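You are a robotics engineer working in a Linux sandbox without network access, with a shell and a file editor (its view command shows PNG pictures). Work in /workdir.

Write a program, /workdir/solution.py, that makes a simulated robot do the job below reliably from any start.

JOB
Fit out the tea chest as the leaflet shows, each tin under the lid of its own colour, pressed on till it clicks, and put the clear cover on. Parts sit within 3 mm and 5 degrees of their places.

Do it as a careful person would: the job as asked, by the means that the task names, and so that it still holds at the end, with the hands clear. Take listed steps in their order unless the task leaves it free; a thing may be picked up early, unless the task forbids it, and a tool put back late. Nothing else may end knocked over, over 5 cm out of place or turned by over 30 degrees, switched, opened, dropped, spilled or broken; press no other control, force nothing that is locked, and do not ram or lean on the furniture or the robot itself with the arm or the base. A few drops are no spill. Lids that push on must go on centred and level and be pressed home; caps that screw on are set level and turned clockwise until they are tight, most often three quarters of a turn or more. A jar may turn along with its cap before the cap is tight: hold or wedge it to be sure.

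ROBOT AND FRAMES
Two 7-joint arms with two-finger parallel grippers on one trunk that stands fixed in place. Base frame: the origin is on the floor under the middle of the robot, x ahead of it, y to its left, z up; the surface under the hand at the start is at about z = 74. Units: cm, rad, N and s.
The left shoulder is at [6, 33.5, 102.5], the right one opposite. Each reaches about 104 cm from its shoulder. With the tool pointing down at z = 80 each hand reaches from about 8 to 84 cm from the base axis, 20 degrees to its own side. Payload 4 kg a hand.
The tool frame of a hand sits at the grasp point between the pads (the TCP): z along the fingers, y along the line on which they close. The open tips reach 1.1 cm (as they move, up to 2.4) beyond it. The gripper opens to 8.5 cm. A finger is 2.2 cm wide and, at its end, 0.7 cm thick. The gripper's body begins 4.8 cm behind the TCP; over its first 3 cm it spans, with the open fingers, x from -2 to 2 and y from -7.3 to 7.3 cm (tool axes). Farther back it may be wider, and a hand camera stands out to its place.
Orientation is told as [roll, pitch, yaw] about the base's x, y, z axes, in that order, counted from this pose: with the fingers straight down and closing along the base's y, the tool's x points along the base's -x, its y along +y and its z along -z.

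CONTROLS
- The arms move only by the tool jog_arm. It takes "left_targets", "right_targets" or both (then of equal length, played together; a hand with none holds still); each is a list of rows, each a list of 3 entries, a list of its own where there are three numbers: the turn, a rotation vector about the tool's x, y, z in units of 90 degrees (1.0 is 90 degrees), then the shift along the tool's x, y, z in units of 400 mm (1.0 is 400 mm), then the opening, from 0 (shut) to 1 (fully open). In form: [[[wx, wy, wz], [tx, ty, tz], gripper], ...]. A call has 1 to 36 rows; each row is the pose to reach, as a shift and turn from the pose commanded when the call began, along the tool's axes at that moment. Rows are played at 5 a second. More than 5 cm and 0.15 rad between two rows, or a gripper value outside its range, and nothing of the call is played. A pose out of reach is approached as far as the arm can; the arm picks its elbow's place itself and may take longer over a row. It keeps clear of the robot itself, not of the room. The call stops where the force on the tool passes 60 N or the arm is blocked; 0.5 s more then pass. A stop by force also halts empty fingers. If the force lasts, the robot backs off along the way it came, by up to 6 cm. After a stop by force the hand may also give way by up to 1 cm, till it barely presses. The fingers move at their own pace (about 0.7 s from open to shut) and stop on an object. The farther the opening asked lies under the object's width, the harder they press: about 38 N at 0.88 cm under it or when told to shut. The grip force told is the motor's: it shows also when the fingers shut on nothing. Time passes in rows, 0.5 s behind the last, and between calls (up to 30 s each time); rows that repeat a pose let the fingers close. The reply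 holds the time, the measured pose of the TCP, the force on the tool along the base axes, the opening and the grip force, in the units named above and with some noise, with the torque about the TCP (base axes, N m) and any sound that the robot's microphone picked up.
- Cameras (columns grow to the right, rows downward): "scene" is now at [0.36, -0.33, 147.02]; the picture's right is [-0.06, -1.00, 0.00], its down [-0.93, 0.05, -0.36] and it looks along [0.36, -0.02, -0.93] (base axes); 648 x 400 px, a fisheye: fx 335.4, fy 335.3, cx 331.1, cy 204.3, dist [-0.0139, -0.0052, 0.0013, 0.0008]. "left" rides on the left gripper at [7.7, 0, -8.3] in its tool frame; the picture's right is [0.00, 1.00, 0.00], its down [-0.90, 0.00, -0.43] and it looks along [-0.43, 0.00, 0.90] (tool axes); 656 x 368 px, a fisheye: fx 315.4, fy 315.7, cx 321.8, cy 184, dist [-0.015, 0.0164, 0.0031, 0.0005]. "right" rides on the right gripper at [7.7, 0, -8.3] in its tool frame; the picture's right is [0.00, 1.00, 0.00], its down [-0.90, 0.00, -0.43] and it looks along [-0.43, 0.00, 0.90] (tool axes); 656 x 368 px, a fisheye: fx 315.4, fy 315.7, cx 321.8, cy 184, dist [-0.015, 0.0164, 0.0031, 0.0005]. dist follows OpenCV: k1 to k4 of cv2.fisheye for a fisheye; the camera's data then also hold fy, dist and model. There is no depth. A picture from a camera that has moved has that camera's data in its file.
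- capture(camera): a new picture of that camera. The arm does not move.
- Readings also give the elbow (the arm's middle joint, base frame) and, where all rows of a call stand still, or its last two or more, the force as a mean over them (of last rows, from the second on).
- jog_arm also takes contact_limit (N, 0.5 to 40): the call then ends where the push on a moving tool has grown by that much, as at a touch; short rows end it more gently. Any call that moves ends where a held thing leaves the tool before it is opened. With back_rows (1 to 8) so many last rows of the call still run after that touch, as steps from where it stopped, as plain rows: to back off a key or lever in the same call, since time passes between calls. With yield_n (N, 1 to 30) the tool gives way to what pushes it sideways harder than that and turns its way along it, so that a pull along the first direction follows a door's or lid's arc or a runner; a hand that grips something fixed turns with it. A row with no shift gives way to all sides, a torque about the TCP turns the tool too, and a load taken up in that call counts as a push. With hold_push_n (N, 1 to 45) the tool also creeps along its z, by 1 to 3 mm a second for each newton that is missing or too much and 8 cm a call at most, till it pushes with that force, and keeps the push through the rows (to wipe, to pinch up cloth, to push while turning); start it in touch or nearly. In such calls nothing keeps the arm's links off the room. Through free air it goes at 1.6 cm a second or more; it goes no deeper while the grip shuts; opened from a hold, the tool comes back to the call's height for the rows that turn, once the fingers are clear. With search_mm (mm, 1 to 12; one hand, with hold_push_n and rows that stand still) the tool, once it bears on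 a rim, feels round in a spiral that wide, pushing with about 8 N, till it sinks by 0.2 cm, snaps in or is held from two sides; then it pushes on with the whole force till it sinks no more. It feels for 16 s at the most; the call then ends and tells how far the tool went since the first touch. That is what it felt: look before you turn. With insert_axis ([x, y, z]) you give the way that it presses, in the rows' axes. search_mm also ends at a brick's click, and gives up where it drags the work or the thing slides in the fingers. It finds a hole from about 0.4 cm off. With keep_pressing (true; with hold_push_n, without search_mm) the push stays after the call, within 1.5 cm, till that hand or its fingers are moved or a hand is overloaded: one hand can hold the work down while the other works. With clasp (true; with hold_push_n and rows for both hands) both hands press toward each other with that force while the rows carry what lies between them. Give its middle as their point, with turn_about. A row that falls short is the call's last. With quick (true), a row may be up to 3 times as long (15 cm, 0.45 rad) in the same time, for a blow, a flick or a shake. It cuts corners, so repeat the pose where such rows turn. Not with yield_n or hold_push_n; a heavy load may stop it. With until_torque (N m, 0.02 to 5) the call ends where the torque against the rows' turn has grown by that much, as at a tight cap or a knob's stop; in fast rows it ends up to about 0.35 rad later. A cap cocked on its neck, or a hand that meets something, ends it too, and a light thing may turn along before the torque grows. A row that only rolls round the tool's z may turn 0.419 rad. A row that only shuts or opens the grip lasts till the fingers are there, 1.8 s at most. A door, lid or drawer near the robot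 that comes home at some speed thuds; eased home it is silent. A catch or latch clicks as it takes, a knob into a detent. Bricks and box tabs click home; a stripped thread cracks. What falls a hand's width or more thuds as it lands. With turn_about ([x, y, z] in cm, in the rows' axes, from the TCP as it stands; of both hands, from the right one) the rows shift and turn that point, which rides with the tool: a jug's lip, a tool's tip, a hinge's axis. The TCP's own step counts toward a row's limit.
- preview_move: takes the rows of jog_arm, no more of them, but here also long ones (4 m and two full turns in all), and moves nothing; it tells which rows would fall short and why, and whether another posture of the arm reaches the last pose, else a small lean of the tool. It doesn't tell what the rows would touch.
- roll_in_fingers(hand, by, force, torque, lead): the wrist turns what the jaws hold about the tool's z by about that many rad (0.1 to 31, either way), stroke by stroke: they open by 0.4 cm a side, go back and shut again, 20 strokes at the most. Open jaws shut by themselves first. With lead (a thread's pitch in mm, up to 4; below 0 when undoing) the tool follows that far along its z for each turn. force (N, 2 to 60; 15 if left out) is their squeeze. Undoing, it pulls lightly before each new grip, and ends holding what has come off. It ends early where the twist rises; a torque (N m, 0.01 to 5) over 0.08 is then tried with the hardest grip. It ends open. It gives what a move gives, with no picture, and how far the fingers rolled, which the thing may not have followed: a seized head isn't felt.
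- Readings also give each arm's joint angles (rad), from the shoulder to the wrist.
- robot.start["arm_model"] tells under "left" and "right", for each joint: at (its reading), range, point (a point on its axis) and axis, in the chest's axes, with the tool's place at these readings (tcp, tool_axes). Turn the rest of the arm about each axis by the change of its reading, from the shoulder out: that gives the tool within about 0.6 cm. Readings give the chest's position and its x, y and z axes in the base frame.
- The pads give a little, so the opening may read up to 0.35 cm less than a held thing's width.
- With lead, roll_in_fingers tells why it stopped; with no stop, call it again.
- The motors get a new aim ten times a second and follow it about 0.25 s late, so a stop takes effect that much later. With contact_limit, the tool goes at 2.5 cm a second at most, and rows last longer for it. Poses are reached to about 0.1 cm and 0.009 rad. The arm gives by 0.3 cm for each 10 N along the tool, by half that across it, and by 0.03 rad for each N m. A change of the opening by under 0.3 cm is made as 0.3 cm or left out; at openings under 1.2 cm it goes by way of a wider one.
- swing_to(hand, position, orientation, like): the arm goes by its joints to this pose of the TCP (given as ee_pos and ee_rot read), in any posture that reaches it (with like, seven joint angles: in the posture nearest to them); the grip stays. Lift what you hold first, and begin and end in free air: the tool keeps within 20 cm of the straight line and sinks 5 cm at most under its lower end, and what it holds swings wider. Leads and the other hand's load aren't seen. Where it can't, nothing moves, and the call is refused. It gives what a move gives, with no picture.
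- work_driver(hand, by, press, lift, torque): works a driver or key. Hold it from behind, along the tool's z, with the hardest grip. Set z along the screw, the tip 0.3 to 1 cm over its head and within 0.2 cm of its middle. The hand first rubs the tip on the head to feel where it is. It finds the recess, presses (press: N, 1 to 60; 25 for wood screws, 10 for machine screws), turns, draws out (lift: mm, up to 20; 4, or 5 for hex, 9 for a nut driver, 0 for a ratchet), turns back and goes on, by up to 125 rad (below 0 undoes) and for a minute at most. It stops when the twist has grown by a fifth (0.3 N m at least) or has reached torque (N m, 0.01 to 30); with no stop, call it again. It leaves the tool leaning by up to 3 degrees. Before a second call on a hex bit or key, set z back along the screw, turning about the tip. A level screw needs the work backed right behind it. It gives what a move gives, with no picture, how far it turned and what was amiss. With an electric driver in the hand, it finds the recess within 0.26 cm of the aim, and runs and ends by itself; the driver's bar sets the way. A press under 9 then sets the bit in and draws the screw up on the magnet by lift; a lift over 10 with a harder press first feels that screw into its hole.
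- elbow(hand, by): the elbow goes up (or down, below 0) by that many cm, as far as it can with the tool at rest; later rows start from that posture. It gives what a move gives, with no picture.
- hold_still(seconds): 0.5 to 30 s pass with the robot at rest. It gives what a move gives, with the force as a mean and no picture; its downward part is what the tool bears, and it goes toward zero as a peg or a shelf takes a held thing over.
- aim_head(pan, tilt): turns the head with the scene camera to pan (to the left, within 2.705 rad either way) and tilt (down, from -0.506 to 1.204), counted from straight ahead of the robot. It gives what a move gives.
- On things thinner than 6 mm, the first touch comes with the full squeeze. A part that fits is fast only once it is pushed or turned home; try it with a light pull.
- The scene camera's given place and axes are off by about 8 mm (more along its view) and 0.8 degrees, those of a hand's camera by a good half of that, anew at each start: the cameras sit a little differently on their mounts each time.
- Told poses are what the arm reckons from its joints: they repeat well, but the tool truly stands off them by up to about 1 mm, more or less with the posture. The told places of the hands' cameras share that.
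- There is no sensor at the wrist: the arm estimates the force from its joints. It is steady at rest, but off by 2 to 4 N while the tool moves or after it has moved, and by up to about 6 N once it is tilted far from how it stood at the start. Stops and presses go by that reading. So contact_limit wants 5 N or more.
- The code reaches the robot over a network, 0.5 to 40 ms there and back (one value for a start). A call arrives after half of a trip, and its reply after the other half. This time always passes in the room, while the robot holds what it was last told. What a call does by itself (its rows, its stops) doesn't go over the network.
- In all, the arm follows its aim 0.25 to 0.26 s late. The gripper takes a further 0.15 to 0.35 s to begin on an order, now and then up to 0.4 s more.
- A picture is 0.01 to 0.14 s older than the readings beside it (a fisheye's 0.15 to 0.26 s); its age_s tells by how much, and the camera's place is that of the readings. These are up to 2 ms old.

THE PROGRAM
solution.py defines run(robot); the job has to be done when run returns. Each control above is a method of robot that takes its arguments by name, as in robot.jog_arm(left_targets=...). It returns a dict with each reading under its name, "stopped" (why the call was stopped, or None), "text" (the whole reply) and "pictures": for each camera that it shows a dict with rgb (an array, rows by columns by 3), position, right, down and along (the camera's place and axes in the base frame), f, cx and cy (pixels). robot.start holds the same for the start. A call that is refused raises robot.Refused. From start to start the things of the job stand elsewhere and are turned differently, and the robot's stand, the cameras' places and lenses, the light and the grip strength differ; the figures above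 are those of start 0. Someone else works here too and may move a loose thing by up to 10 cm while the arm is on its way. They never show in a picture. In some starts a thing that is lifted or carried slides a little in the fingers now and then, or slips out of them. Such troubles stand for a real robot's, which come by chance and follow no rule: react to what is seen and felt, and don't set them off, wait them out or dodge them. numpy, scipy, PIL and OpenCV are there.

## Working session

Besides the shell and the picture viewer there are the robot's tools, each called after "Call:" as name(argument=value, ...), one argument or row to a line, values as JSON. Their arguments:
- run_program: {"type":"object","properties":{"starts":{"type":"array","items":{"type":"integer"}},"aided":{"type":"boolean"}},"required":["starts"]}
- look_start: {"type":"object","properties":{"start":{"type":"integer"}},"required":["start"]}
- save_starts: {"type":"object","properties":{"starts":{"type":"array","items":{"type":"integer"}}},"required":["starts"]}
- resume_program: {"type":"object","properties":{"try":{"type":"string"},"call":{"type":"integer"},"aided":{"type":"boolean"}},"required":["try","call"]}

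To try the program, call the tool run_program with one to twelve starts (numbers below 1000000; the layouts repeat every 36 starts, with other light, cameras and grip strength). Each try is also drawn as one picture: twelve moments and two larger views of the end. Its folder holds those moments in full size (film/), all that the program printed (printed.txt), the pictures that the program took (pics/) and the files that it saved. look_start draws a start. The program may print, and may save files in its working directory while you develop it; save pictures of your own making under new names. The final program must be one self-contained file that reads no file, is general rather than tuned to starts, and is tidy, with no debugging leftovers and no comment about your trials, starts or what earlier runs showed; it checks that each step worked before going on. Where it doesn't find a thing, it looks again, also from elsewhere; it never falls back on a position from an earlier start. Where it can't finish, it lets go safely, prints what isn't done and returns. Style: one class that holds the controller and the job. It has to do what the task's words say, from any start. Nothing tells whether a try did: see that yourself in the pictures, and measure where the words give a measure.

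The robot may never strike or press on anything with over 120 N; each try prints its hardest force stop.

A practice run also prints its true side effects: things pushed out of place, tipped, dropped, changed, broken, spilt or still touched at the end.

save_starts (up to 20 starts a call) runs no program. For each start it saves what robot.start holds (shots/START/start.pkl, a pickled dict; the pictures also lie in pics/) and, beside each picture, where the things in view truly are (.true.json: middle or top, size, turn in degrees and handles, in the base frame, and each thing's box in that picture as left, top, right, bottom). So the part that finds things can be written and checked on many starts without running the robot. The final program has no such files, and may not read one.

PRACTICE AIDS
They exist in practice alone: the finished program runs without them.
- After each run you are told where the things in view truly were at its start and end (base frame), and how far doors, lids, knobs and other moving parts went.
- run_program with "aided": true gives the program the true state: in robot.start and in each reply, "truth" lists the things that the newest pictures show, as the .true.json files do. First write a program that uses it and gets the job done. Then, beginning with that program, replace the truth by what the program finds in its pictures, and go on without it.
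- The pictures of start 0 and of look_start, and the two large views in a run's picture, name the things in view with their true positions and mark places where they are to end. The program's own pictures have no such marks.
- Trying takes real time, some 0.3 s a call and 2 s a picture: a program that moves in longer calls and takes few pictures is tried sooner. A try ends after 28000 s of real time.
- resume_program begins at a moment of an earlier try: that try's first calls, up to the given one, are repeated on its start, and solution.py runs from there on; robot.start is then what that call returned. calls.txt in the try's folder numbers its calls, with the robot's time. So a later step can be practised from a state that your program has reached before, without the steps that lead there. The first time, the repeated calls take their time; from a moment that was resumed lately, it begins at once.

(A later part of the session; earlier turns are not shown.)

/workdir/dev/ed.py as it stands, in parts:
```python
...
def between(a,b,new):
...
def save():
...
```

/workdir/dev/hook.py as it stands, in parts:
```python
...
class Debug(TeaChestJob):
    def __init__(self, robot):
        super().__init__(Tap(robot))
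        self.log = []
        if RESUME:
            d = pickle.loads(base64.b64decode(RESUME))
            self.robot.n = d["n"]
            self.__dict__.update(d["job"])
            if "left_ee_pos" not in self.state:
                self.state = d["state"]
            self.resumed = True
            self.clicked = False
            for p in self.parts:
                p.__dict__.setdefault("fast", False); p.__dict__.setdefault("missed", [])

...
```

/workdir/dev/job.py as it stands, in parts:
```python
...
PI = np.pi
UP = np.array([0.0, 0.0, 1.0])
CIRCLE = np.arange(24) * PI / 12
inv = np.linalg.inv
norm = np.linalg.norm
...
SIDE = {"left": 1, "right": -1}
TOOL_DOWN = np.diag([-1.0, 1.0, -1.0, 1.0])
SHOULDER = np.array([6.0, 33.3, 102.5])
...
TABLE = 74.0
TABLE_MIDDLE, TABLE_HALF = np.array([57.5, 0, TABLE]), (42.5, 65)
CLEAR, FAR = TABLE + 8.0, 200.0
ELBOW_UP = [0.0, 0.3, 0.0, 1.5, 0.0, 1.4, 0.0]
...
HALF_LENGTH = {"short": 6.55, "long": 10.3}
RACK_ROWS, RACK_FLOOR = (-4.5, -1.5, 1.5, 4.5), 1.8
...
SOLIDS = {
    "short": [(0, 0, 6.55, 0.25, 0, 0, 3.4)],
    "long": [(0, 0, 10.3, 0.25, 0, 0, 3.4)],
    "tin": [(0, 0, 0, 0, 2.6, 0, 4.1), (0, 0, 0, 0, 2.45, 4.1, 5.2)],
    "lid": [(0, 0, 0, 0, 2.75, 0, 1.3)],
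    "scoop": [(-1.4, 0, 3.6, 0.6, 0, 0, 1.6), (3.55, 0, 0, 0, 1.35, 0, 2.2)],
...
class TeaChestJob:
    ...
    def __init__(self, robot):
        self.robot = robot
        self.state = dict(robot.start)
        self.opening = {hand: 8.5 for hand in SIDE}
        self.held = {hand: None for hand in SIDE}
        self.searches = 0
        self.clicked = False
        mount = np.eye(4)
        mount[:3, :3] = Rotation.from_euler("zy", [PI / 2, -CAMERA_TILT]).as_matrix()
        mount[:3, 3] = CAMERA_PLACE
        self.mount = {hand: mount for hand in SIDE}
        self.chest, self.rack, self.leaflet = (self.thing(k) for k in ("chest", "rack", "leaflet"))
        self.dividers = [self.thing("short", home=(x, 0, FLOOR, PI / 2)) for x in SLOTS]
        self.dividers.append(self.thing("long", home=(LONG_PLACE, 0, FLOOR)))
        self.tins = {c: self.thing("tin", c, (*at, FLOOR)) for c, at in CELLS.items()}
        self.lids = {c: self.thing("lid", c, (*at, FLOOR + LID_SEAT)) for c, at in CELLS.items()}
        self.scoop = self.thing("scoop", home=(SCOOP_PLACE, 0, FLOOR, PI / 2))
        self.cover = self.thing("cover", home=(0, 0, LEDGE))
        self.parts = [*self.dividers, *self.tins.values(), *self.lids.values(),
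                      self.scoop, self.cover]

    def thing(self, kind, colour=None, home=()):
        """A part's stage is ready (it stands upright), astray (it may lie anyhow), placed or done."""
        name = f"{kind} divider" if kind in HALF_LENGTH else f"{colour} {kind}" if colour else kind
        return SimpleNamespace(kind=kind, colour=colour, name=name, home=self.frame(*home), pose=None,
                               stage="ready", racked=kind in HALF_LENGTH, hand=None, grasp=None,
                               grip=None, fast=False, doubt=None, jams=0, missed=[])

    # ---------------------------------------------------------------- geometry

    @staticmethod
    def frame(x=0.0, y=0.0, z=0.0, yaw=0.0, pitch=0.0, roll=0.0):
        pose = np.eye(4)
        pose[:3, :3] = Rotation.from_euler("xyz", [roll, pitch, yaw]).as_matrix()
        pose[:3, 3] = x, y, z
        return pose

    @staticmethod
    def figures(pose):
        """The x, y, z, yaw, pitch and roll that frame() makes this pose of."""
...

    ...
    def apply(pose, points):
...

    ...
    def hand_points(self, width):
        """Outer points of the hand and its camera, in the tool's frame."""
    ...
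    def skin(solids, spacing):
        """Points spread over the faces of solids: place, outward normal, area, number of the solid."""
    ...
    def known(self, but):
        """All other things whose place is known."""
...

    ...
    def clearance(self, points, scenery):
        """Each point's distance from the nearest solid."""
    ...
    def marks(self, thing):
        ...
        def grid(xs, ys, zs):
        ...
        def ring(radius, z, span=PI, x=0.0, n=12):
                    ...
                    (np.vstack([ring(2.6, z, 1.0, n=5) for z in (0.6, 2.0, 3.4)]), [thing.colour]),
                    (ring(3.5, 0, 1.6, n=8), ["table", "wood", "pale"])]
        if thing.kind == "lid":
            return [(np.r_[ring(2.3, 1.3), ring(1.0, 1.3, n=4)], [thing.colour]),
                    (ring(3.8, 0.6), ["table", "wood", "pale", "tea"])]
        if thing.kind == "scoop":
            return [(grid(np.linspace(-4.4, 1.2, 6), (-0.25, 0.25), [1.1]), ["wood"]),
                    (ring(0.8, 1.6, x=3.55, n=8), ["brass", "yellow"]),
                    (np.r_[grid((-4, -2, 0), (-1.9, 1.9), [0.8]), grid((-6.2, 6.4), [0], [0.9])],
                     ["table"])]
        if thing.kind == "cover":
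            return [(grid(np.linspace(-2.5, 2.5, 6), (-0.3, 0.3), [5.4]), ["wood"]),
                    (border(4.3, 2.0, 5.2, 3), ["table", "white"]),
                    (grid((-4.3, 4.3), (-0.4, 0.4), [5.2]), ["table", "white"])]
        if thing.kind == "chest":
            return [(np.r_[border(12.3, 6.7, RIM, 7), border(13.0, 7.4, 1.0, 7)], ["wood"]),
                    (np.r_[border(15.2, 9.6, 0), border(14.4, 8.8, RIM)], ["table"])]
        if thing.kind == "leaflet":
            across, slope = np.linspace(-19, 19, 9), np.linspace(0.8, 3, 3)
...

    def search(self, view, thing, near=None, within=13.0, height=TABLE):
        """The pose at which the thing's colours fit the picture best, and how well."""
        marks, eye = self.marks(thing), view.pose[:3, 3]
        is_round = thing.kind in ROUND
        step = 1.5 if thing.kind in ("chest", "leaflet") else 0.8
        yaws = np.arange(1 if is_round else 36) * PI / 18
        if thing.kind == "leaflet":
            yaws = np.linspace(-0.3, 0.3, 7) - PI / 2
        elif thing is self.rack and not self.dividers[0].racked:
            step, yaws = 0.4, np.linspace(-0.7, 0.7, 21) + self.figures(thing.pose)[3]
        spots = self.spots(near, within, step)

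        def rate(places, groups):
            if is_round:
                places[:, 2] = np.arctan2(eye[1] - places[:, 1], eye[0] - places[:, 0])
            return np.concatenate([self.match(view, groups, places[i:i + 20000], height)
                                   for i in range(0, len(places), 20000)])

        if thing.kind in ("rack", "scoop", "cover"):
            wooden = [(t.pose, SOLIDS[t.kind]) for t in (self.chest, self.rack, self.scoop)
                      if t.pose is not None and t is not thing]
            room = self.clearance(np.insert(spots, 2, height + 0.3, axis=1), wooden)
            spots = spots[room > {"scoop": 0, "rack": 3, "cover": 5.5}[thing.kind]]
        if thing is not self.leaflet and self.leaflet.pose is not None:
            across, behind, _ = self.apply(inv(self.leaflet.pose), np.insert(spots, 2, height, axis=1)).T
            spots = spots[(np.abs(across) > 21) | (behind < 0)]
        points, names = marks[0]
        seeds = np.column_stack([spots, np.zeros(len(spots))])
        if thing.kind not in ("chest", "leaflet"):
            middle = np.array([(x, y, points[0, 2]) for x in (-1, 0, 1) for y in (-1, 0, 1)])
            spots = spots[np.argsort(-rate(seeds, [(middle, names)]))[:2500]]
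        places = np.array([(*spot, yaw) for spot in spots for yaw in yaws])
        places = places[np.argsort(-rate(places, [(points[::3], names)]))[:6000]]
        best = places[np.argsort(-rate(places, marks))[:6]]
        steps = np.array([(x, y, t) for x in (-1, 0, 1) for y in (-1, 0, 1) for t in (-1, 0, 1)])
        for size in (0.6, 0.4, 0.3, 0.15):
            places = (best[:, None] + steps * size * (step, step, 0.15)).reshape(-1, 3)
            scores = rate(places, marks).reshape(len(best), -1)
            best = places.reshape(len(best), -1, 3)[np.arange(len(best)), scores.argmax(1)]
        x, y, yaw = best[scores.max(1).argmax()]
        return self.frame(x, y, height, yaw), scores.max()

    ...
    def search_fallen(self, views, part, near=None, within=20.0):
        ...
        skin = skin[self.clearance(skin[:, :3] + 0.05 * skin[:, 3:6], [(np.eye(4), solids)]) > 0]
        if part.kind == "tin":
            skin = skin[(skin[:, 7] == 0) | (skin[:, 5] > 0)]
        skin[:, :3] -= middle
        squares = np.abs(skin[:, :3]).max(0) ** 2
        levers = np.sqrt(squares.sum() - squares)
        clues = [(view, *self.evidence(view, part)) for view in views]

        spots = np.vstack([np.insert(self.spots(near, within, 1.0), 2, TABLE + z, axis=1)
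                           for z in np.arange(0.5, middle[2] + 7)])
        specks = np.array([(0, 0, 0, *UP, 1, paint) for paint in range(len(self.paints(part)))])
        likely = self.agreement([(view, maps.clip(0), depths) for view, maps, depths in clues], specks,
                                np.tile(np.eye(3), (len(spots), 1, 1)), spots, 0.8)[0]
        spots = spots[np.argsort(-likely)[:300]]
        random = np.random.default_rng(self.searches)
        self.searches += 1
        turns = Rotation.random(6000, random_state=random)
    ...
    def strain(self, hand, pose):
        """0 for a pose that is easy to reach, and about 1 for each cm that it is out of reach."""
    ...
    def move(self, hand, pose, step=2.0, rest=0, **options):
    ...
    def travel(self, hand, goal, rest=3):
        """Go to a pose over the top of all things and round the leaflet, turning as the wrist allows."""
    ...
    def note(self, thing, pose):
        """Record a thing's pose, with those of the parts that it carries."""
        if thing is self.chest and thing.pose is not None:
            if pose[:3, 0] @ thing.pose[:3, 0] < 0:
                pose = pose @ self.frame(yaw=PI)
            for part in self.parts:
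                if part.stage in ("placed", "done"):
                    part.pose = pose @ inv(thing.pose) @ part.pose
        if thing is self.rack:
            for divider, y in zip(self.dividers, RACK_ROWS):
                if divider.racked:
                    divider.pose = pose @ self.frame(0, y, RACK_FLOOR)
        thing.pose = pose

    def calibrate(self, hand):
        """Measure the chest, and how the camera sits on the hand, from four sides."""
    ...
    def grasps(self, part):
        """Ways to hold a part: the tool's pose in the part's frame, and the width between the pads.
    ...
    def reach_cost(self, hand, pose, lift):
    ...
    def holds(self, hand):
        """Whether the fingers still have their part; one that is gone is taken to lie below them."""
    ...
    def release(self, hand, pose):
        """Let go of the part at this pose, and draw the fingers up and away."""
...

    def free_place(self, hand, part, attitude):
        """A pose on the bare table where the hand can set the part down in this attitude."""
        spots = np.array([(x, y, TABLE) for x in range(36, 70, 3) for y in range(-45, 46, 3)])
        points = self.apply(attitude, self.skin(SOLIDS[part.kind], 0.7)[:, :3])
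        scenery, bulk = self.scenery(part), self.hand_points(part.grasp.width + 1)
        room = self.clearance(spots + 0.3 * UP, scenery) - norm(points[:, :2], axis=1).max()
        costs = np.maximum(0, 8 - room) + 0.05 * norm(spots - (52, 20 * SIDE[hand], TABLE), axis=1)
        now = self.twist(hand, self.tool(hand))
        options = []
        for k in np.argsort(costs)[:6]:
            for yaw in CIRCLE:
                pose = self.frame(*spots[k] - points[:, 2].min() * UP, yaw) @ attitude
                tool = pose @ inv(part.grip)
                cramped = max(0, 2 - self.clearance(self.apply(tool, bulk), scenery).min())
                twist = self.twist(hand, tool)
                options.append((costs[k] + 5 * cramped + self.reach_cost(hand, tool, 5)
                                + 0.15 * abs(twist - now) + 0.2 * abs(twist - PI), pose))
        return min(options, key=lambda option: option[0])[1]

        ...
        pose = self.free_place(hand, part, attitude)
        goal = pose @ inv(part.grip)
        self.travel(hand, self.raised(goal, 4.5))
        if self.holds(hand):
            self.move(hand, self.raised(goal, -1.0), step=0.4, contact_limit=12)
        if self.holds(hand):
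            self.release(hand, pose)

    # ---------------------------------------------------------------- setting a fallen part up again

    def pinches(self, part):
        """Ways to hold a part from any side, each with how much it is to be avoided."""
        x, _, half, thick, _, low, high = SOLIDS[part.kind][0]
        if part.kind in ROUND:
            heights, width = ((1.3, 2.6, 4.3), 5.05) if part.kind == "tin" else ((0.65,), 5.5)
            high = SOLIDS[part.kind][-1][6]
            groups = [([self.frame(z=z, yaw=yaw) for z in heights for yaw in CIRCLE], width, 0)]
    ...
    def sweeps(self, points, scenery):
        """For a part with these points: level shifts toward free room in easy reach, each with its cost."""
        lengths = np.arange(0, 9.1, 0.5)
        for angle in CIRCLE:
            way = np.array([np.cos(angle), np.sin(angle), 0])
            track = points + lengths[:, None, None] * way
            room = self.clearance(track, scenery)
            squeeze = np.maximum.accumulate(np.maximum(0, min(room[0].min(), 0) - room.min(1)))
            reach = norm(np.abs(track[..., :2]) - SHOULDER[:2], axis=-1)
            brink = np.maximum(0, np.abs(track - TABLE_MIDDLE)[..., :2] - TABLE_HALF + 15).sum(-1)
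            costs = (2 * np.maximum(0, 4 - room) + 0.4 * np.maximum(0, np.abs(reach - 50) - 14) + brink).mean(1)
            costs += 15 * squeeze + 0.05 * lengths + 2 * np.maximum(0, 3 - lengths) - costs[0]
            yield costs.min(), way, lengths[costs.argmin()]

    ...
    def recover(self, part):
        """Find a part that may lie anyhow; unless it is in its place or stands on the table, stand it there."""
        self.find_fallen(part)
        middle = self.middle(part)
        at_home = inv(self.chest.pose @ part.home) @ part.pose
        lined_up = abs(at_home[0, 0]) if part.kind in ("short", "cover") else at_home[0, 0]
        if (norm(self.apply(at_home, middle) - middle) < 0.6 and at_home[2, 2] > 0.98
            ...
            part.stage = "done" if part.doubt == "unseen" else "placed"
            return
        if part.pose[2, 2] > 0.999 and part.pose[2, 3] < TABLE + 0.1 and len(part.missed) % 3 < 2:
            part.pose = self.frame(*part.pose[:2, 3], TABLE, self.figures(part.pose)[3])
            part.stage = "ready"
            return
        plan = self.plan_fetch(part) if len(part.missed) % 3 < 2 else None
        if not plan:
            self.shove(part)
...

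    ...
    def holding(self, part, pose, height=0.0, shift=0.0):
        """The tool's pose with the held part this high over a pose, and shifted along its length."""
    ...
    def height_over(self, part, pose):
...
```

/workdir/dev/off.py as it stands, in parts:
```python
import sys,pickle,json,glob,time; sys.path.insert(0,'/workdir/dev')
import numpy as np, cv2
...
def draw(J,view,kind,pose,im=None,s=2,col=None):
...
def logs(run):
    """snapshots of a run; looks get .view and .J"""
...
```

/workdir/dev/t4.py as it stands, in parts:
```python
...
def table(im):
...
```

View /tmp/a.png

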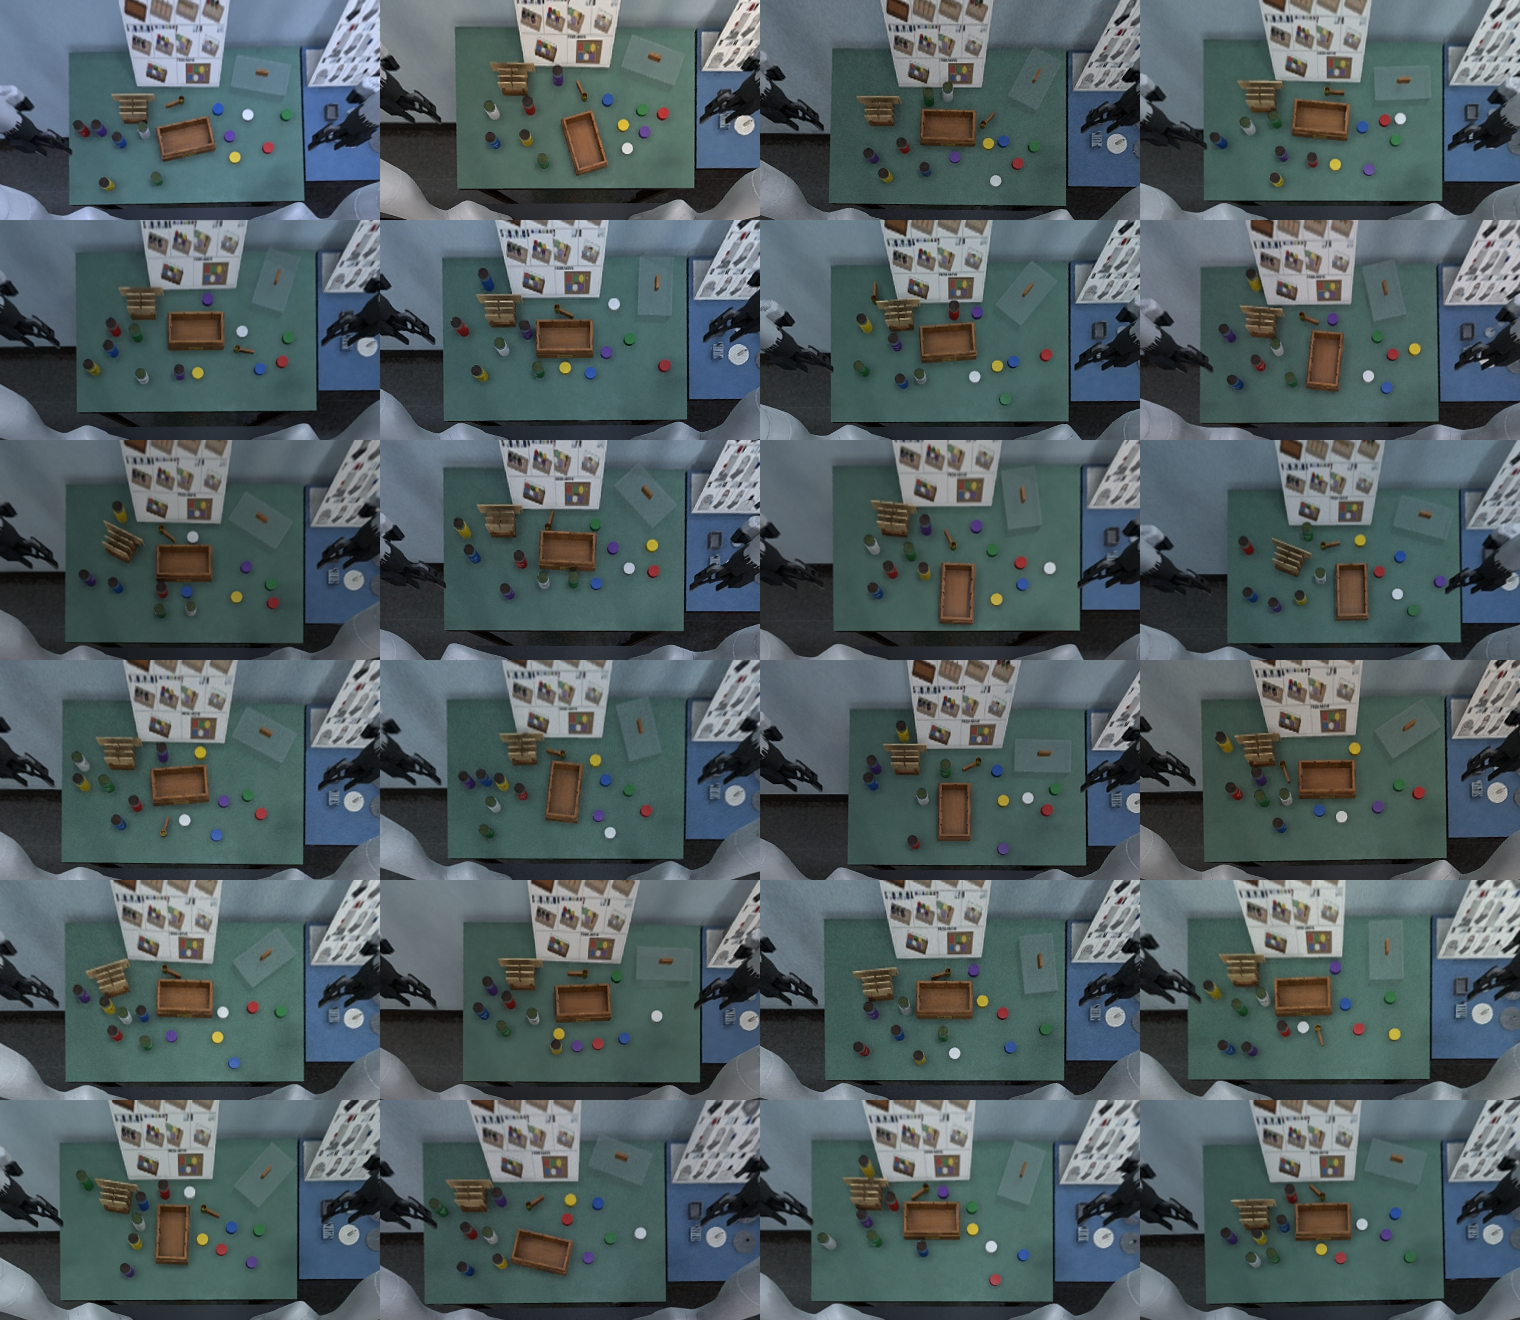

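```bash
cd /workdir; grep -n "TABLE_MIDDLE\|TABLE_HALF\|self.spots\|free_place" dev/job.py dev/hook.py dev/off.py; cat > /tmp/e3.py <<'E'
import sys; sys.path.insert(0,'/workdir/dev'); import ed; from ed import *
rep('''TABLE_MIDDLE, TABLE_HALF = np.array([57.5, 0, TABLE]), (42.5, 65)
''','''TABLE_HALF, TABLE_FROM_LEAFLET = np.array([40, 60]), (3, -20, 0)
''')
rep('''        self.searches = 0
''','''        self.table = np.array([60, 0, TABLE])
        self.searches = 0
''')
between('''    @staticmethod
    def spots(near, within, step):''','''    def search(''','''    def spots(self, step, near=None, within=0.0):
        """A grid of x and y over the table; with `near`, over the part of it round that point."""
        axes = [middle + np.arange(-half, half, step) for middle, half in zip(self.table, TABLE_HALF + 3)]
        spots = np.stack(np.meshgrid(*axes), -1).reshape(-1, 2)
        if near is None:
            return spots
        distance = np.abs(spots - near[:2]).max(1)
        return spots[distance < distance.min() + within]

''')
rep("self.spots(near, within, step)","self.spots(step, near, within)")
rep("self.spots(near, within, 1.0)","self.spots(1.0, near, within)")
rep('''        thing.pose = pose

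    def calibrate''','''        if thing is self.leaflet:
            self.table = self.apply(pose, TABLE_FROM_LEAFLET)
        thing.pose = pose

    def calibrate''')
between('''    def free_place(self''','''    # ---------------------------------------------------------------- setting a fallen''','''    def unhandiness(self, points, hands):
        """How far each point is out of easy reach of the nearest of these hands, or near the table's edge."""
        reach = np.min([norm(points[..., :2] - SHOULDER[:2] * (1, SIDE[hand]), axis=-1) for hand in hands], 0)
        brink = np.maximum(0, np.abs(points - self.table)[..., :2] - TABLE_HALF + 12).sum(-1)
        return 0.4 * np.maximum(0, np.abs(reach - 50) - 14) + brink

    def free_place(self, hand, part, attitude, tried):
        """A pose on the bare table, away from those tried, where the hand can set the part down in this attitude."""
        spots = np.insert(self.spots(2.5), 2, TABLE, axis=1)
        points = self.apply(attitude, self.skin(SOLIDS[part.kind], 0.7)[:, :3])
        scenery = self.scenery(part) + [(pose, SOLIDS[part.kind]) for pose in tried]
        bulk = np.r_[self.bulk(hand), self.hand_points(part.grasp.width + 2)]
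        room = self.clearance(spots + 0.3 * UP, scenery) - norm(points[:, :2], axis=1).max()
        costs = (np.maximum(0, 6 - room) + 3 * self.unhandiness(spots, [hand])
                 + 0.05 * norm(spots - self.chest.pose[:3, 3], axis=1))
        now = self.twist(hand, self.tool(hand))
        options = []
        for k, yaw in itertools.product(np.argsort(costs)[:12], CIRCLE):
            pose = self.frame(*spots[k] - points[:, 2].min() * UP, yaw) @ attitude
            tool = self.holding(part, pose)
            cramped = max(0, 2.5 - self.clearance(self.apply(tool, bulk), scenery).min())
            twist = self.twist(hand, tool)
            options.append((costs[k] + 5 * cramped + self.reach_cost(hand, tool, 5)
                            + 0.15 * abs(twist - now) + 0.2 * abs(twist - PI), pose))
        return min(options, key=lambda option: option[0])[1]

    def put_down(self, hand):
        """Set the held part down on the table, upright if the grip allows that."""
        part, attitude, tried = self.held[hand], np.eye(4), []
        if not part.grasp.upright:
            attitude[:3, :3] = (TOOL_DOWN @ part.grip)[:3, :3]
        while self.holds(hand):
            pose = self.free_place(hand, part, attitude, tried)
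            tried.append(pose)
            self.travel(hand, self.holding(part, pose, 4.5))
            if self.holds(hand):
                self.move(hand, self.holding(part, pose, -1.0), step=0.4, contact_limit=12)
            if self.holds(hand) and (self.height_over(part, pose) < 1.5 or len(tried) > 3):
                self.release(hand, pose)

''')
rep('''            reach = norm(np.abs(track[..., :2]) - SHOULDER[:2], axis=-1)
            brink = np.maximum(0, np.abs(track - TABLE_MIDDLE)[..., :2] - TABLE_HALF + 15).sum(-1)
            costs = (2 * np.maximum(0, 4 - room) + 0.4 * np.maximum(0, np.abs(reach - 50) - 14) + brink).mean(1)
''','''            costs = (2 * np.maximum(0, 4 - room) + self.unhandiness(track, SIDE)).mean(1)
''')
rep('''        if part.pose[2, 2] > 0.999 and part.pose[2, 3] < TABLE + 0.1 and len(part.missed) % 3 < 2:
            part.pose = self.frame(*part.pose[:2, 3], TABLE, self.figures(part.pose)[3])
            part.stage = "ready"
            return
''','''        x, y, z, yaw, _, _ = self.figures(part.pose)
        in_rack = part.kind in HALF_LENGTH and norm(self.rack.pose[:2, 3] - (x, y)) < 6
        floor, leeway = (TABLE + RACK_FLOOR, 4) if in_rack else (TABLE, 1)
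        if part.pose[2, 2] > 1 - 0.001 * leeway and abs(z - floor) < 0.1 * leeway and len(part.missed) % 3 < 2:
            part.pose, part.stage = self.frame(x, y, floor, yaw), "ready"
            return
''')
rep('''unless it is in its place or stands on the table, stand it there."""''','''unless it stands in its place, the rack or the open, stand it up."""''')
save()
E
python3 /tmp/e3.py; grep -n "part.hand" dev/job.py | head -20; cat >> dev/off.py <<'P'
_revive2=revive
def revive(l,cls=None):
    r=_revive2(l,cls); J=r[0] if isinstance(r,tuple) else r
    if not hasattr(J,'table'): J.table=J.apply(J.leaflet.pose,TABLE_FROM_LEAFLET) if J.leaflet.pose is not None else np.array([60,0,74.])
    return r
P
sed -i 's/            self.resumed = True/            self.resumed = True; self.table = self.apply(self.leaflet.pose, TABLE_FROM_LEAFLET)/' dev/hook.py
```

```text
dev/job.py:29:TABLE_MIDDLE, TABLE_HALF = np.array([57.5, 0, TABLE]), (42.5, 65)
dev/job.py:401:        axes = [np.arange(middle - half, middle + half, step) for middle, half in zip(TABLE_MIDDLE, TABLE_HALF)]
dev/job.py:418:        spots = self.spots(near, within, step)
dev/job.py:521:        spots = np.vstack([np.insert(self.spots(near, within, 1.0), 2, TABLE + z, axis=1)
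dev/job.py:1208:    def free_place(self, hand, part, attitude):
dev/job.py:1233:        pose = self.free_place(hand, part, attitude)
dev/job.py:1333:            brink = np.maximum(0, np.abs(track - TABLE_MIDDLE)[..., :2] - TABLE_HALF + 15).sum(-1)
1186:                part.grasp, part.hand, part.pose = grasp, hand, None
1522:        return (self.tool(part.hand) - self.holding(part, pose))[2, 3]
1533:        if self.move(part.hand, poses[0], step=1.2, rest=1):
1534:            self.jog(part.hand, poses[1:], contact_limit=8)
1611:        hand, home = part.hand, self.chest.pose @ part.home
1648:        self.take_over(part.hand)
1652:            views = [self.look_at(part.hand, part, 19 + attempt, aside) for aside in (-5, 5)]
1654:                self.find_anywhere(part.hand, self.chest)
```

```bash
cd /workdir; cat > dev/t37.py <<'P'
import sys; sys.path.insert(0,'/workdir/dev')
from off import *
import glob,pickle,os
seen={}
for r in sorted(glob.glob('/workdir/runs/02[3459]_*')): seen[int(r.split('start')[1])%36]=os.path.basename(r)
for n in sorted(seen):
    L=logs(seen[n]); out=[]
    for k,hand in ((0,'left'),(3,'left'),(3,'right')):
        J=revive([d for d in L if d['tag']=='install'][k]); part=J.dividers[k]
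        g=min(J.grasps(part),key=lambda g:g.cost); part.grasp=g; part.grip=inv(g.pose); part.hand=hand; part.pose=None; J.held[hand]=part; J.opening[hand]=0
        t=time.time(); pose=J.free_place(hand,part,np.eye(4),[]); tool=J.holding(part,pose)
        out.append(f"{hand[0]} {pose[:2,3].round()} room {J.clearance(J.apply(tool,J.bulk(hand)),J.scenery(part)).min():.1f} strain {J.strain(hand,tool):.1f} {time.time()-t:.1f}s")
    l=[l for l in L if l['tag']=='look'][0]; J,v=revive(l); J2=revive([d for d in L if d['tag']=='install'][0])
    worst=1;far=0
    for a,b in zip([J.leaflet,J.chest,J.rack,*J.parts[4:]],[J2.leaflet,J2.chest,J2.rack,*J2.parts[4:]]):
        p,s=J.search(v,a); J.note(a,p); worst=min(worst,s); far=max(far,norm((p-b.pose)[:2,3]))
    print(n,' | '.join(out),f'overview {worst:.2f} {far:.1f}',J.table[:2].round(),flush=True)
P
timeout 570 python3 dev/t37.py
```

```text
0 l [31. -6.] room 7.2 strain 0.0 1.1s | l [31. -9.] room 3.3 strain 0.0 1.2s | r [31. -6.] room 6.0 strain 0.0 1.2s overview 0.75 3.2 [56.  3.]
1 l [64.  8.] room 4.5 strain 0.0 1.1s | l [66.  8.] room 3.6 strain 0.0 1.1s | r [ 39. -50.] room 11.9 strain 0.0 1.0s overview 0.76 2.1 [66. -1.]
2 l [51. 49.] room 6.7 strain 0.0 1.0s | l [51. 49.] room 4.5 strain 0.0 1.1s | r [ 36. -13.] room 2.8 strain 0.0 1.1s overview 0.76 3.0 [56.  2.]
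3 l [41. 41.] room 5.2 strain 0.0 1.0s | l [66. 48.] room 4.7 strain 0.0 1.0s | r [ 41. -47.] room 9.9 strain 0.0 1.0s overview 0.78 1.6 [59.  3.]
4 l [ 37. -18.] room 8.9 strain 0.0 1.0s | l [ 37. -18.] room 4.7 strain 0.0 1.1s | r [ 39. -18.] room 6.2 strain 0.0 1.1s overview 0.76 0.8 [65. -5.]
5 l [31.  7.] room 6.5 strain 0.0 1.0s | l [ 31. -26.] room 11.9 strain 0.0 1.1s | r [31. 27.] room 7.8 strain 0.0 1.1s overview 0.72 2.5 [61.  4.]
6 l [31.  2.] room 6.8 strain 0.0 1.1s | l [31. -0.] room 3.1 strain 0.0 1.1s | r [31. -0.] room 4.5 strain 0.0 1.1s overview 0.77 1.6 [58.  1.]
7 l [48. 56.] room 6.2 strain 0.0 1.1s | l [48. 56.] room 3.0 strain 0.0 1.1s | r [ 53. -14.] room 2.6 strain 0.0 1.1s overview 0.64 1.7 [57.  7.]
8 l [ 31. -13.] room 4.0 strain 0.0 1.1s | l [ 31. -13.] room 4.0 strain 0.0 1.1s | r [ 39. -11.] room 2.7 strain 0.0 1.1s overview 0.74 1.7 [58.  3.]
9 l [ 36. -23.] room 9.6 strain 0.0 1.1s | l [41. 49.] room 7.7 strain 0.0 1.1s | r [36.  4.] room 4.4 strain 0.0 1.1s overview 0.73 2.1 [65.  4.]
10 l [38. 19.] room 5.8 strain 0.0 1.0s | l [38. 19.] room 2.6 strain 0.0 1.0s | r [36. 19.] room 4.8 strain 0.0 1.1s overview 0.73 2.4 [66. -3.]
11 l [32.  6.] room 4.1 strain 0.0 1.1s | l [32.  6.] room 2.8 strain 0.0 1.1s | r [32.  6.] room 2.8 strain 0.0 1.0s overview 0.76 3.6 [57. -3.]
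12 l [43. 47.] room 5.5 strain 0.0 1.0s | l [43. 47.] room 2.8 strain 0.0 1.0s | r [ 63. -21.] room 3.1 strain 0.0 1.0s overview 0.79 1.6 [58.  1.]
13 l [39. 23.] room 4.4 strain 0.0 1.0s | l [69. 38.] room 3.9 strain 0.0 1.1s | r [32. 23.] room 4.6 strain 0.0 1.1s overview 0.76 2.1 [61.  3.]
14 l [43. 28.] room 6.0 strain 0.0 1.1s | l [43. 28.] room 6.0 strain 0.0 1.1s | r [41. 21.] room 5.3 strain 0.0 1.1s overview 0.66 3.1 [55. -8.]
15 l [ 32. -19.] room 8.3 strain 0.0 1.0s | l [ 32. -19.] room 7.2 strain 0.0 1.0s | r [32. 11.] room 2.7 strain 0.0 1.1s overview 0.62 33.8 [61.  5.]
16 l [31. -1.] room 5.9 strain 0.0 1.0s | l [36. 54.] room 9.7 strain 0.0 1.1s | r [31. -1.] room 4.7 strain 0.0 1.1s overview 0.65 1.3 [59.  8.]
17 l [39. 17.] room 2.8 strain 0.0 1.0s | l [39. 17.] room 3.5 strain 0.0 1.1s | r [ 36. -55.] room 12.1 strain 0.0 1.1s overview 0.78 2.9 [58. -6.]
18 l [ 39. -15.] room 5.0 strain 0.0 1.0s | l [ 39. -15.] room 4.6 strain 0.0 1.0s | r [ 39. -15.] room 3.1 strain 0.0 1.1s overview 0.68 1.5 [60.  2.]
19 l [31. -8.] room 8.2 strain 0.0 1.0s | l [31. -8.] room 6.6 strain 0.0 1.1s | r [31. 14.] room 6.2 strain 0.0 1.0s overview 0.74 2.3 [61. 12.]
20 l [49. 43.] room 7.9 strain 0.0 1.0s | l [46. 46.] room 8.5 strain 0.0 1.0s | r [31. -9.] room 3.6 strain 0.0 1.0s overview 0.79 0.9 [60.  6.]
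21 l [ 33. -23.] room 9.8 strain 0.0 1.0s | l [ 31. -26.] room 11.9 strain 0.0 1.1s | r [ 63. -28.] room 2.7 strain 0.0 1.0s overview 0.73 1.2 [59. 14.]
22 l [35. -2.] room 7.3 strain 0.0 1.0s | l [30. -2.] room 10.8 strain 0.0 1.1s | r [30. -2.] room 7.3 strain 0.0 1.1s overview 0.68 1.7 [59.  8.]
23 l [ 34. -19.] room 9.8 strain 0.0 1.0s | l [ 31. -22.] room 7.2 strain 0.0 1.1s | r [31. 13.] room 3.7 strain 0.0 1.1s overview 0.73 2.2 [59.  5.]
```

```bash
cd /workdir; grep -m20 "    search" runs/029_start51/log.txt | cut -c1-140; cat > dev/t38.py <<'P'
import sys; sys.path.insert(0,'/workdir/dev')
from off import *
L=logs('029_start51'); l=[l for l in L if l['tag']=='look'][0]; J,v=revive(l); J2=revive([d for d in L if d['tag']=='install'][0])
for a,b in zip([J.leaflet,J.chest,J.rack,*J.parts[4:]],[J2.leaflet,J2.chest,J2.rack,*J2.parts[4:]]):
    p,s=J.search(v,a); J.note(a,p); print(a.name,round(s,2),J.figures(p)[[0,1,3]],b.pose[:2,3])
cv2.imwrite('/tmp/a.png',draw(J,v,None,None))
P
python3 dev/t38.py
```

```text
    search leaflet 0.80 (81.38 8.50 74.00 | -89.4 0.0 0.0)
    search chest 0.78 (57.90 1.23 74.00 | 91.3 -0.0 0.0) err[0.7  0.73 0.  ] 1.3deg
    search rack 0.79 (72.28 33.44 74.00 | -86.1 -0.0 0.0)
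    search red tin 0.96 (52.16 46.00 74.00 | -137.5 0.0 0.0) err[0.46 1.2  0.  ]
    search green tin 0.98 (48.80 32.72 74.00 | -145.1 0.0 0.0) err[0.9  1.12 0.  ]
    search yellow tin 0.74 (75.80 50.72 74.00 | -145.5 0.0 0.0) err[0.8  1.52 0.  ]
    search blue tin 0.97 (35.80 24.12 74.00 | -144.5 0.0 0.0) err[0.6  0.52 0.  ]
    search white tin 0.91 (49.68 21.16 74.00 | -156.1 0.0 0.0) err[1.08 0.86 0.  ]
    search purple tin 0.97 (59.32 34.00 74.00 | -149.4 0.0 0.0) err[0.92 1.2  0.  ]
    search red lid 0.91 (52.48 -43.92 74.00 | 139.0 -0.0 0.0) err[1.78 0.18 0.05]
    search green lid 0.99 (56.72 -34.24 74.00 | 148.0 -0.0 0.0) err[2.02 0.36 0.05]
    search yellow lid 0.98 (74.32 -12.40 74.00 | 170.3 -0.0 0.0) err[1.82 0.8  0.05]
    search blue lid 0.98 (44.28 5.40 74.00 | -172.7 0.0 0.0)
    search white lid 0.97 (40.72 -6.12 74.00 | 171.1 -0.0 0.0)
    search purple lid 0.97 (45.88 -23.88 74.00 | 151.5 -0.0 0.0)
    search scoop 0.68 (62.52 21.60 74.00 | 21.3 -0.0 0.0) err[1.12 1.1  0.  ] 1.3deg
    search cover 0.94 (80.72 -37.00 74.00 | -56.4 -0.0 0.0) err[2.12 0.5  0.  ] 1.6deg
    search chest 0.76 (57.60 -0.72 74.00 | -88.6 -0.0 0.0) err[ 0.4  -1.23  0.  ] 1.4deg
    search chest 0.78 (57.00 1.23 74.00 | 85.2 -0.0 0.0) err[-0.2   0.73  0.  ] -4.8deg
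    search leaflet 0.87 (79.58 6.78 74.00 | -89.3 0.0 0.0)
leaflet 0.8 [81.28  8.4  -1.55] [79.58  6.78]
chest 0.78 [57.95  1.05  1.59] [57.26  0.47]
rack 0.79 [72.27 33.51 -1.5 ] [72.28 33.44]
red tin 0.95 [52.19 45.95 -2.4 ] [52.16 46.  ]
green tin 0.98 [48.75 32.79 -2.53] [48.8  32.72]
yellow tin 0.74 [75.75 50.75 -2.54] [75.8  50.72]
blue tin 0.97 [35.83 24.11 -2.52] [35.8  24.12]
white tin 0.91 [49.79 21.15 -2.73] [49.68 21.16]
purple tin 0.97 [59.27 33.95 -2.61] [59.32 34.  ]
red lid 0.91 [ 52.51 -43.85   2.43] [ 52.48 -43.92]
green lid 0.99 [ 56.75 -34.25   2.58] [ 56.72 -34.24]
yellow lid 0.98 [ 74.35 -12.45   2.97] [ 74.32 -12.4 ]
blue lid 0.98 [44.31  5.39 -3.01] [44.28  5.4 ]
white lid 0.97 [40.75 -6.17  2.98] [40.72 -6.12]
purple lid 0.97 [ 45.71 -24.09   2.64] [ 45.88 -23.88]
scoop 0.62 [ 67.75 -11.81  -0.01] [62.52 21.6 ]
cover 0.94 [ 80.75 -37.05   2.16] [ 80.72 -37.  ]
```

View /tmp/a.png

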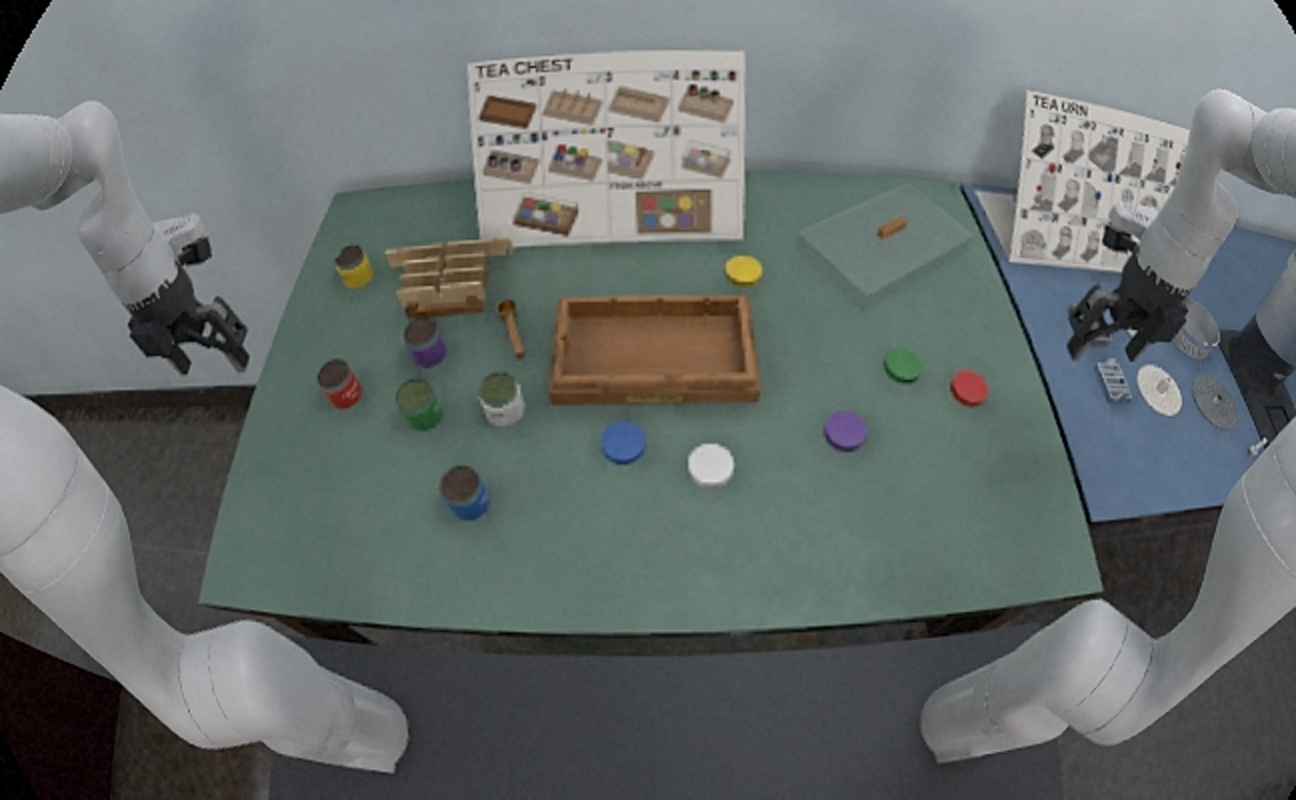

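```bash
cd /workdir; cat > /tmp/e4.py <<'E'
import sys; sys.path.insert(0,'/workdir/dev'); import ed; from ed import *
rep('''                    (np.r_[grid((-4, -2, 0), (-1.9, 1.9), [0.8]), grid((-6.2, 6.4), [0], [0.9])],
                     ["table"])]
''','''                    (np.r_[grid((-4, -2, 0), (-1.9, 1.9), [0.8]), grid([-6.2], [0], [0.9])], ["table"]),
                    (ring(2.8, 1.1, 2.0, 3.55, 6), ["table", "wood"])]
''')
between('''        if thing.kind in ("rack", "scoop", "cover"):
            wooden''','''        if thing is not self.leaflet and''','''        def vacant(places):
            """Which places do not put a thing of wood on the wood of another."""
            wooden = [(t.pose, SOLIDS[t.kind]) for t in self.known(thing) if t.kind in ("chest", "rack", "scoop")]
            along = np.c_[np.cos(places[:, 2]), np.sin(places[:, 2])]
            ends = places[:, :2] + np.array([-4, 0, 4])[:, None, None] * along
            room = self.clearance(np.insert(ends, 2, height + 0.3, axis=2), wooden).min(0)
            return room > {"scoop": -0.2, "rack": 0, "cover": 2.5}.get(thing.kind, -np.inf)

''')
rep('''        places = places[np.argsort(-rate(places, [(points[::3], names)]))[:6000]]
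        best = places[np.argsort(-rate(places, marks))[:6]]
''','''        places = places[vacant(places)]
        places = places[np.argsort(-rate(places, [(points[::3], names)]))[:6000]]
        best = places[np.argsort(-rate(places, marks))[:12]]
''')
save()
E
cp dev/job.py dev/job_v8.py; python3 /tmp/e4.py; sed -n '/    def search(self/,/finding a part that has fallen/p' dev/job.py
cat > dev/t39.py <<'P'
import sys; sys.path.insert(0,'/workdir/dev')
from off import *
import glob,pickle,os,importlib
cls=importlib.import_module(sys.argv[1]).TeaChestJob
rng=np.random.default_rng(1); low={}
for r in sorted(glob.glob('/workdir/runs/02[3459]_*'))[int(sys.argv[2])::2]:
    run=os.path.basename(r); L=logs(run); l=[l for l in L if l['tag']=='look'][0]; J,v=revive(l,cls); J2=revive([d for d in L if d['tag']=='install'][0])
    for a,b in zip([J.leaflet,J.chest,J.rack,*J.parts[4:]],[J2.leaflet,J2.chest,J2.rack,*J2.parts[4:]]):
        for k in range(3 if a.kind in('scoop','cover','rack') else 1):
            J.table=J.table+np.r_[rng.uniform(-.4,.4,2),0]
            p,s=J.search(v,a); d=norm((p-b.pose)[:2,3]); low.setdefault(a.kind,[]).append(s)
            if d>4 or s<0.58: print(run,a.name,round(s,2),round(d,1),flush=True)
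        J.note(a,p)
print({k:np.sort(v)[[0,1,2,len(v)//2]].round(2).tolist() for k,v in low.items()})
P
(timeout 570 python3 dev/t39.py job 0 > /tmp/o0 2>&1 &) ; timeout 570 python3 dev/t39.py job 1; sleep 5; cat /tmp/o0
```

```text
    def search(self, view, thing, near=None, within=13.0, height=TABLE):
        """The pose at which the thing's colours fit the picture best, and how well."""
        marks, eye = self.marks(thing), view.pose[:3, 3]
        is_round = thing.kind in ROUND
        step = 1.5 if thing.kind in ("chest", "leaflet") else 0.8
        yaws = np.arange(1 if is_round else 36) * PI / 18
        if thing.kind == "leaflet":
            yaws = np.linspace(-0.3, 0.3, 7) - PI / 2
        elif thing is self.rack and not self.dividers[0].racked:
            step, yaws = 0.4, np.linspace(-0.7, 0.7, 21) + self.figures(thing.pose)[3]
        spots = self.spots(step, near, within)

        def rate(places, groups):
            if is_round:
                places[:, 2] = np.arctan2(eye[1] - places[:, 1], eye[0] - places[:, 0])
            return np.concatenate([self.match(view, groups, places[i:i + 20000], height)
                                   for i in range(0, len(places), 20000)])

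        def vacant(places):
            """Which places do not put a thing of wood on the wood of another."""
            wooden = [(t.pose, SOLIDS[t.kind]) for t in self.known(thing) if t.kind in ("chest", "rack", "scoop")]
            along = np.c_[np.cos(places[:, 2]), np.sin(places[:, 2])]
            ends = places[:, :2] + np.array([-4, 0, 4])[:, None, None] * along
            room = self.clearance(np.insert(ends, 2, height + 0.3, axis=2), wooden).min(0)
            return room > {"scoop": -0.2, "rack": 0, "cover": 2.5}.get(thing.kind, -np.inf)

        if thing is not self.leaflet and self.leaflet.pose is not None:
            across, behind, _ = self.apply(inv(self.leaflet.pose), np.insert(spots, 2, height, axis=1)).T
            spots = spots[(np.abs(across) > 21) | (behind < 0)]
        points, names = marks[0]
        seeds = np.column_stack([spots, np.zeros(len(spots))])
        if thing.kind not in ("chest", "leaflet"):
            middle = np.array([(x, y, points[0, 2]) for x in (-1, 0, 1) for y in (-1, 0, 1)])
            spots = spots[np.argsort(-rate(seeds, [(middle, names)]))[:2500]]
        places = np.array([(*spot, yaw) for spot in spots for yaw in yaws])
        places = places[vacant(places)]
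        places = places[np.argsort(-rate(places, [(points[::3], names)]))[:6000]]
        best = places[np.argsort(-rate(places, marks))[:12]]
        steps = np.array([(x, y, t) for x in (-1, 0, 1) for y in (-1, 0, 1) for t in (-1, 0, 1)])
        for size in (0.6, 0.4, 0.3, 0.15):
            places = (best[:, None] + steps * size * (step, step, 0.15)).reshape(-1, 3)
            scores = rate(places, marks).reshape(len(best), -1)
            best = places.reshape(len(best), -1, 3)[np.arange(len(best)), scores.argmax(1)]
        x, y, yaw = best[scores.max(1).argmax()]
        return self.frame(x, y, height, yaw), scores.max()

    # ---------------------------------------------------------------- finding a part that has fallen
024_start40 cover 0.78 62.3
024_start40 cover 0.78 62.3
024_start40 cover 0.78 62.3
025_start22 cover 0.75 70.5
025_start22 cover 0.76 70.5
025_start22 cover 0.75 70.5
{'leaflet': [0.73, 0.76, 0.8, 0.86], 'chest': [0.73, 0.75, 0.75, 0.78], 'rack': [0.79, 0.79, 0.79, 0.83], 'tin': [0.64, 0.74, 0.74, 0.94], 'lid': [0.9, 0.91, 0.91, 0.97], 'scoop': [0.66, 0.66, 0.66, 0.78], 'cover': [0.75, 0.75, 0.76, 0.91]}
{'leaflet': [0.75, 0.77, 0.78, 0.87], 'chest': [0.73, 0.73, 0.73, 0.78], 'rack': [0.79, 0.79, 0.79, 0.83], 'tin': [0.66, 0.72, 0.74, 0.93], 'lid': [0.89, 0.9, 0.91, 0.97], 'scoop': [0.65, 0.65, 0.65, 0.78], 'cover': [0.8, 0.8, 0.8, 0.91]}
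```

```bash
cd /workdir; cat > /tmp/e5.py <<'E'
import sys; sys.path.insert(0,'/workdir/dev'); import ed; from ed import *
between('''        def vacant(places):''','''        if thing is not self.leaflet and''','''        def vacant(spots):
            """Which spots do not put a thing of wood on the wood of another."""
            wooden = [(t.pose, SOLIDS[t.kind]) for t in self.known(thing) if t.kind in ("chest", "rack", "scoop")]
            room = self.clearance(np.insert(spots, 2, height + 0.3, axis=1), wooden)
            return room > {"scoop": -0.2, "rack": 3, "cover": 5.5}.get(thing.kind, -np.inf)

        spots = spots[vacant(spots)]
''')
rep('''        places = places[vacant(places)]
''','''        if thing is self.scoop:
            places = places[vacant(places[:, :2] - 4 * np.c_[np.cos(places[:, 2]), np.sin(places[:, 2])])]
''')
save()
E
python3 /tmp/e5.py; (timeout 570 python3 dev/t39.py job 0 > /tmp/o0 2>&1 &) ; timeout 570 python3 dev/t39.py job 1; sleep 8; cat /tmp/o0
```

```text
{'leaflet': [0.73, 0.76, 0.8, 0.86], 'chest': [0.73, 0.75, 0.75, 0.78], 'rack': [0.79, 0.79, 0.79, 0.83], 'tin': [0.64, 0.74, 0.74, 0.94], 'lid': [0.9, 0.91, 0.91, 0.97], 'scoop': [0.66, 0.66, 0.66, 0.78], 'cover': [0.72, 0.73, 0.73, 0.91]}
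{'leaflet': [0.75, 0.77, 0.78, 0.87], 'chest': [0.73, 0.73, 0.73, 0.78], 'rack': [0.79, 0.79, 0.79, 0.83], 'tin': [0.66, 0.72, 0.74, 0.93], 'lid': [0.89, 0.9, 0.91, 0.97], 'scoop': [0.65, 0.65, 0.65, 0.78], 'cover': [0.8, 0.8, 0.8, 0.91]}
```

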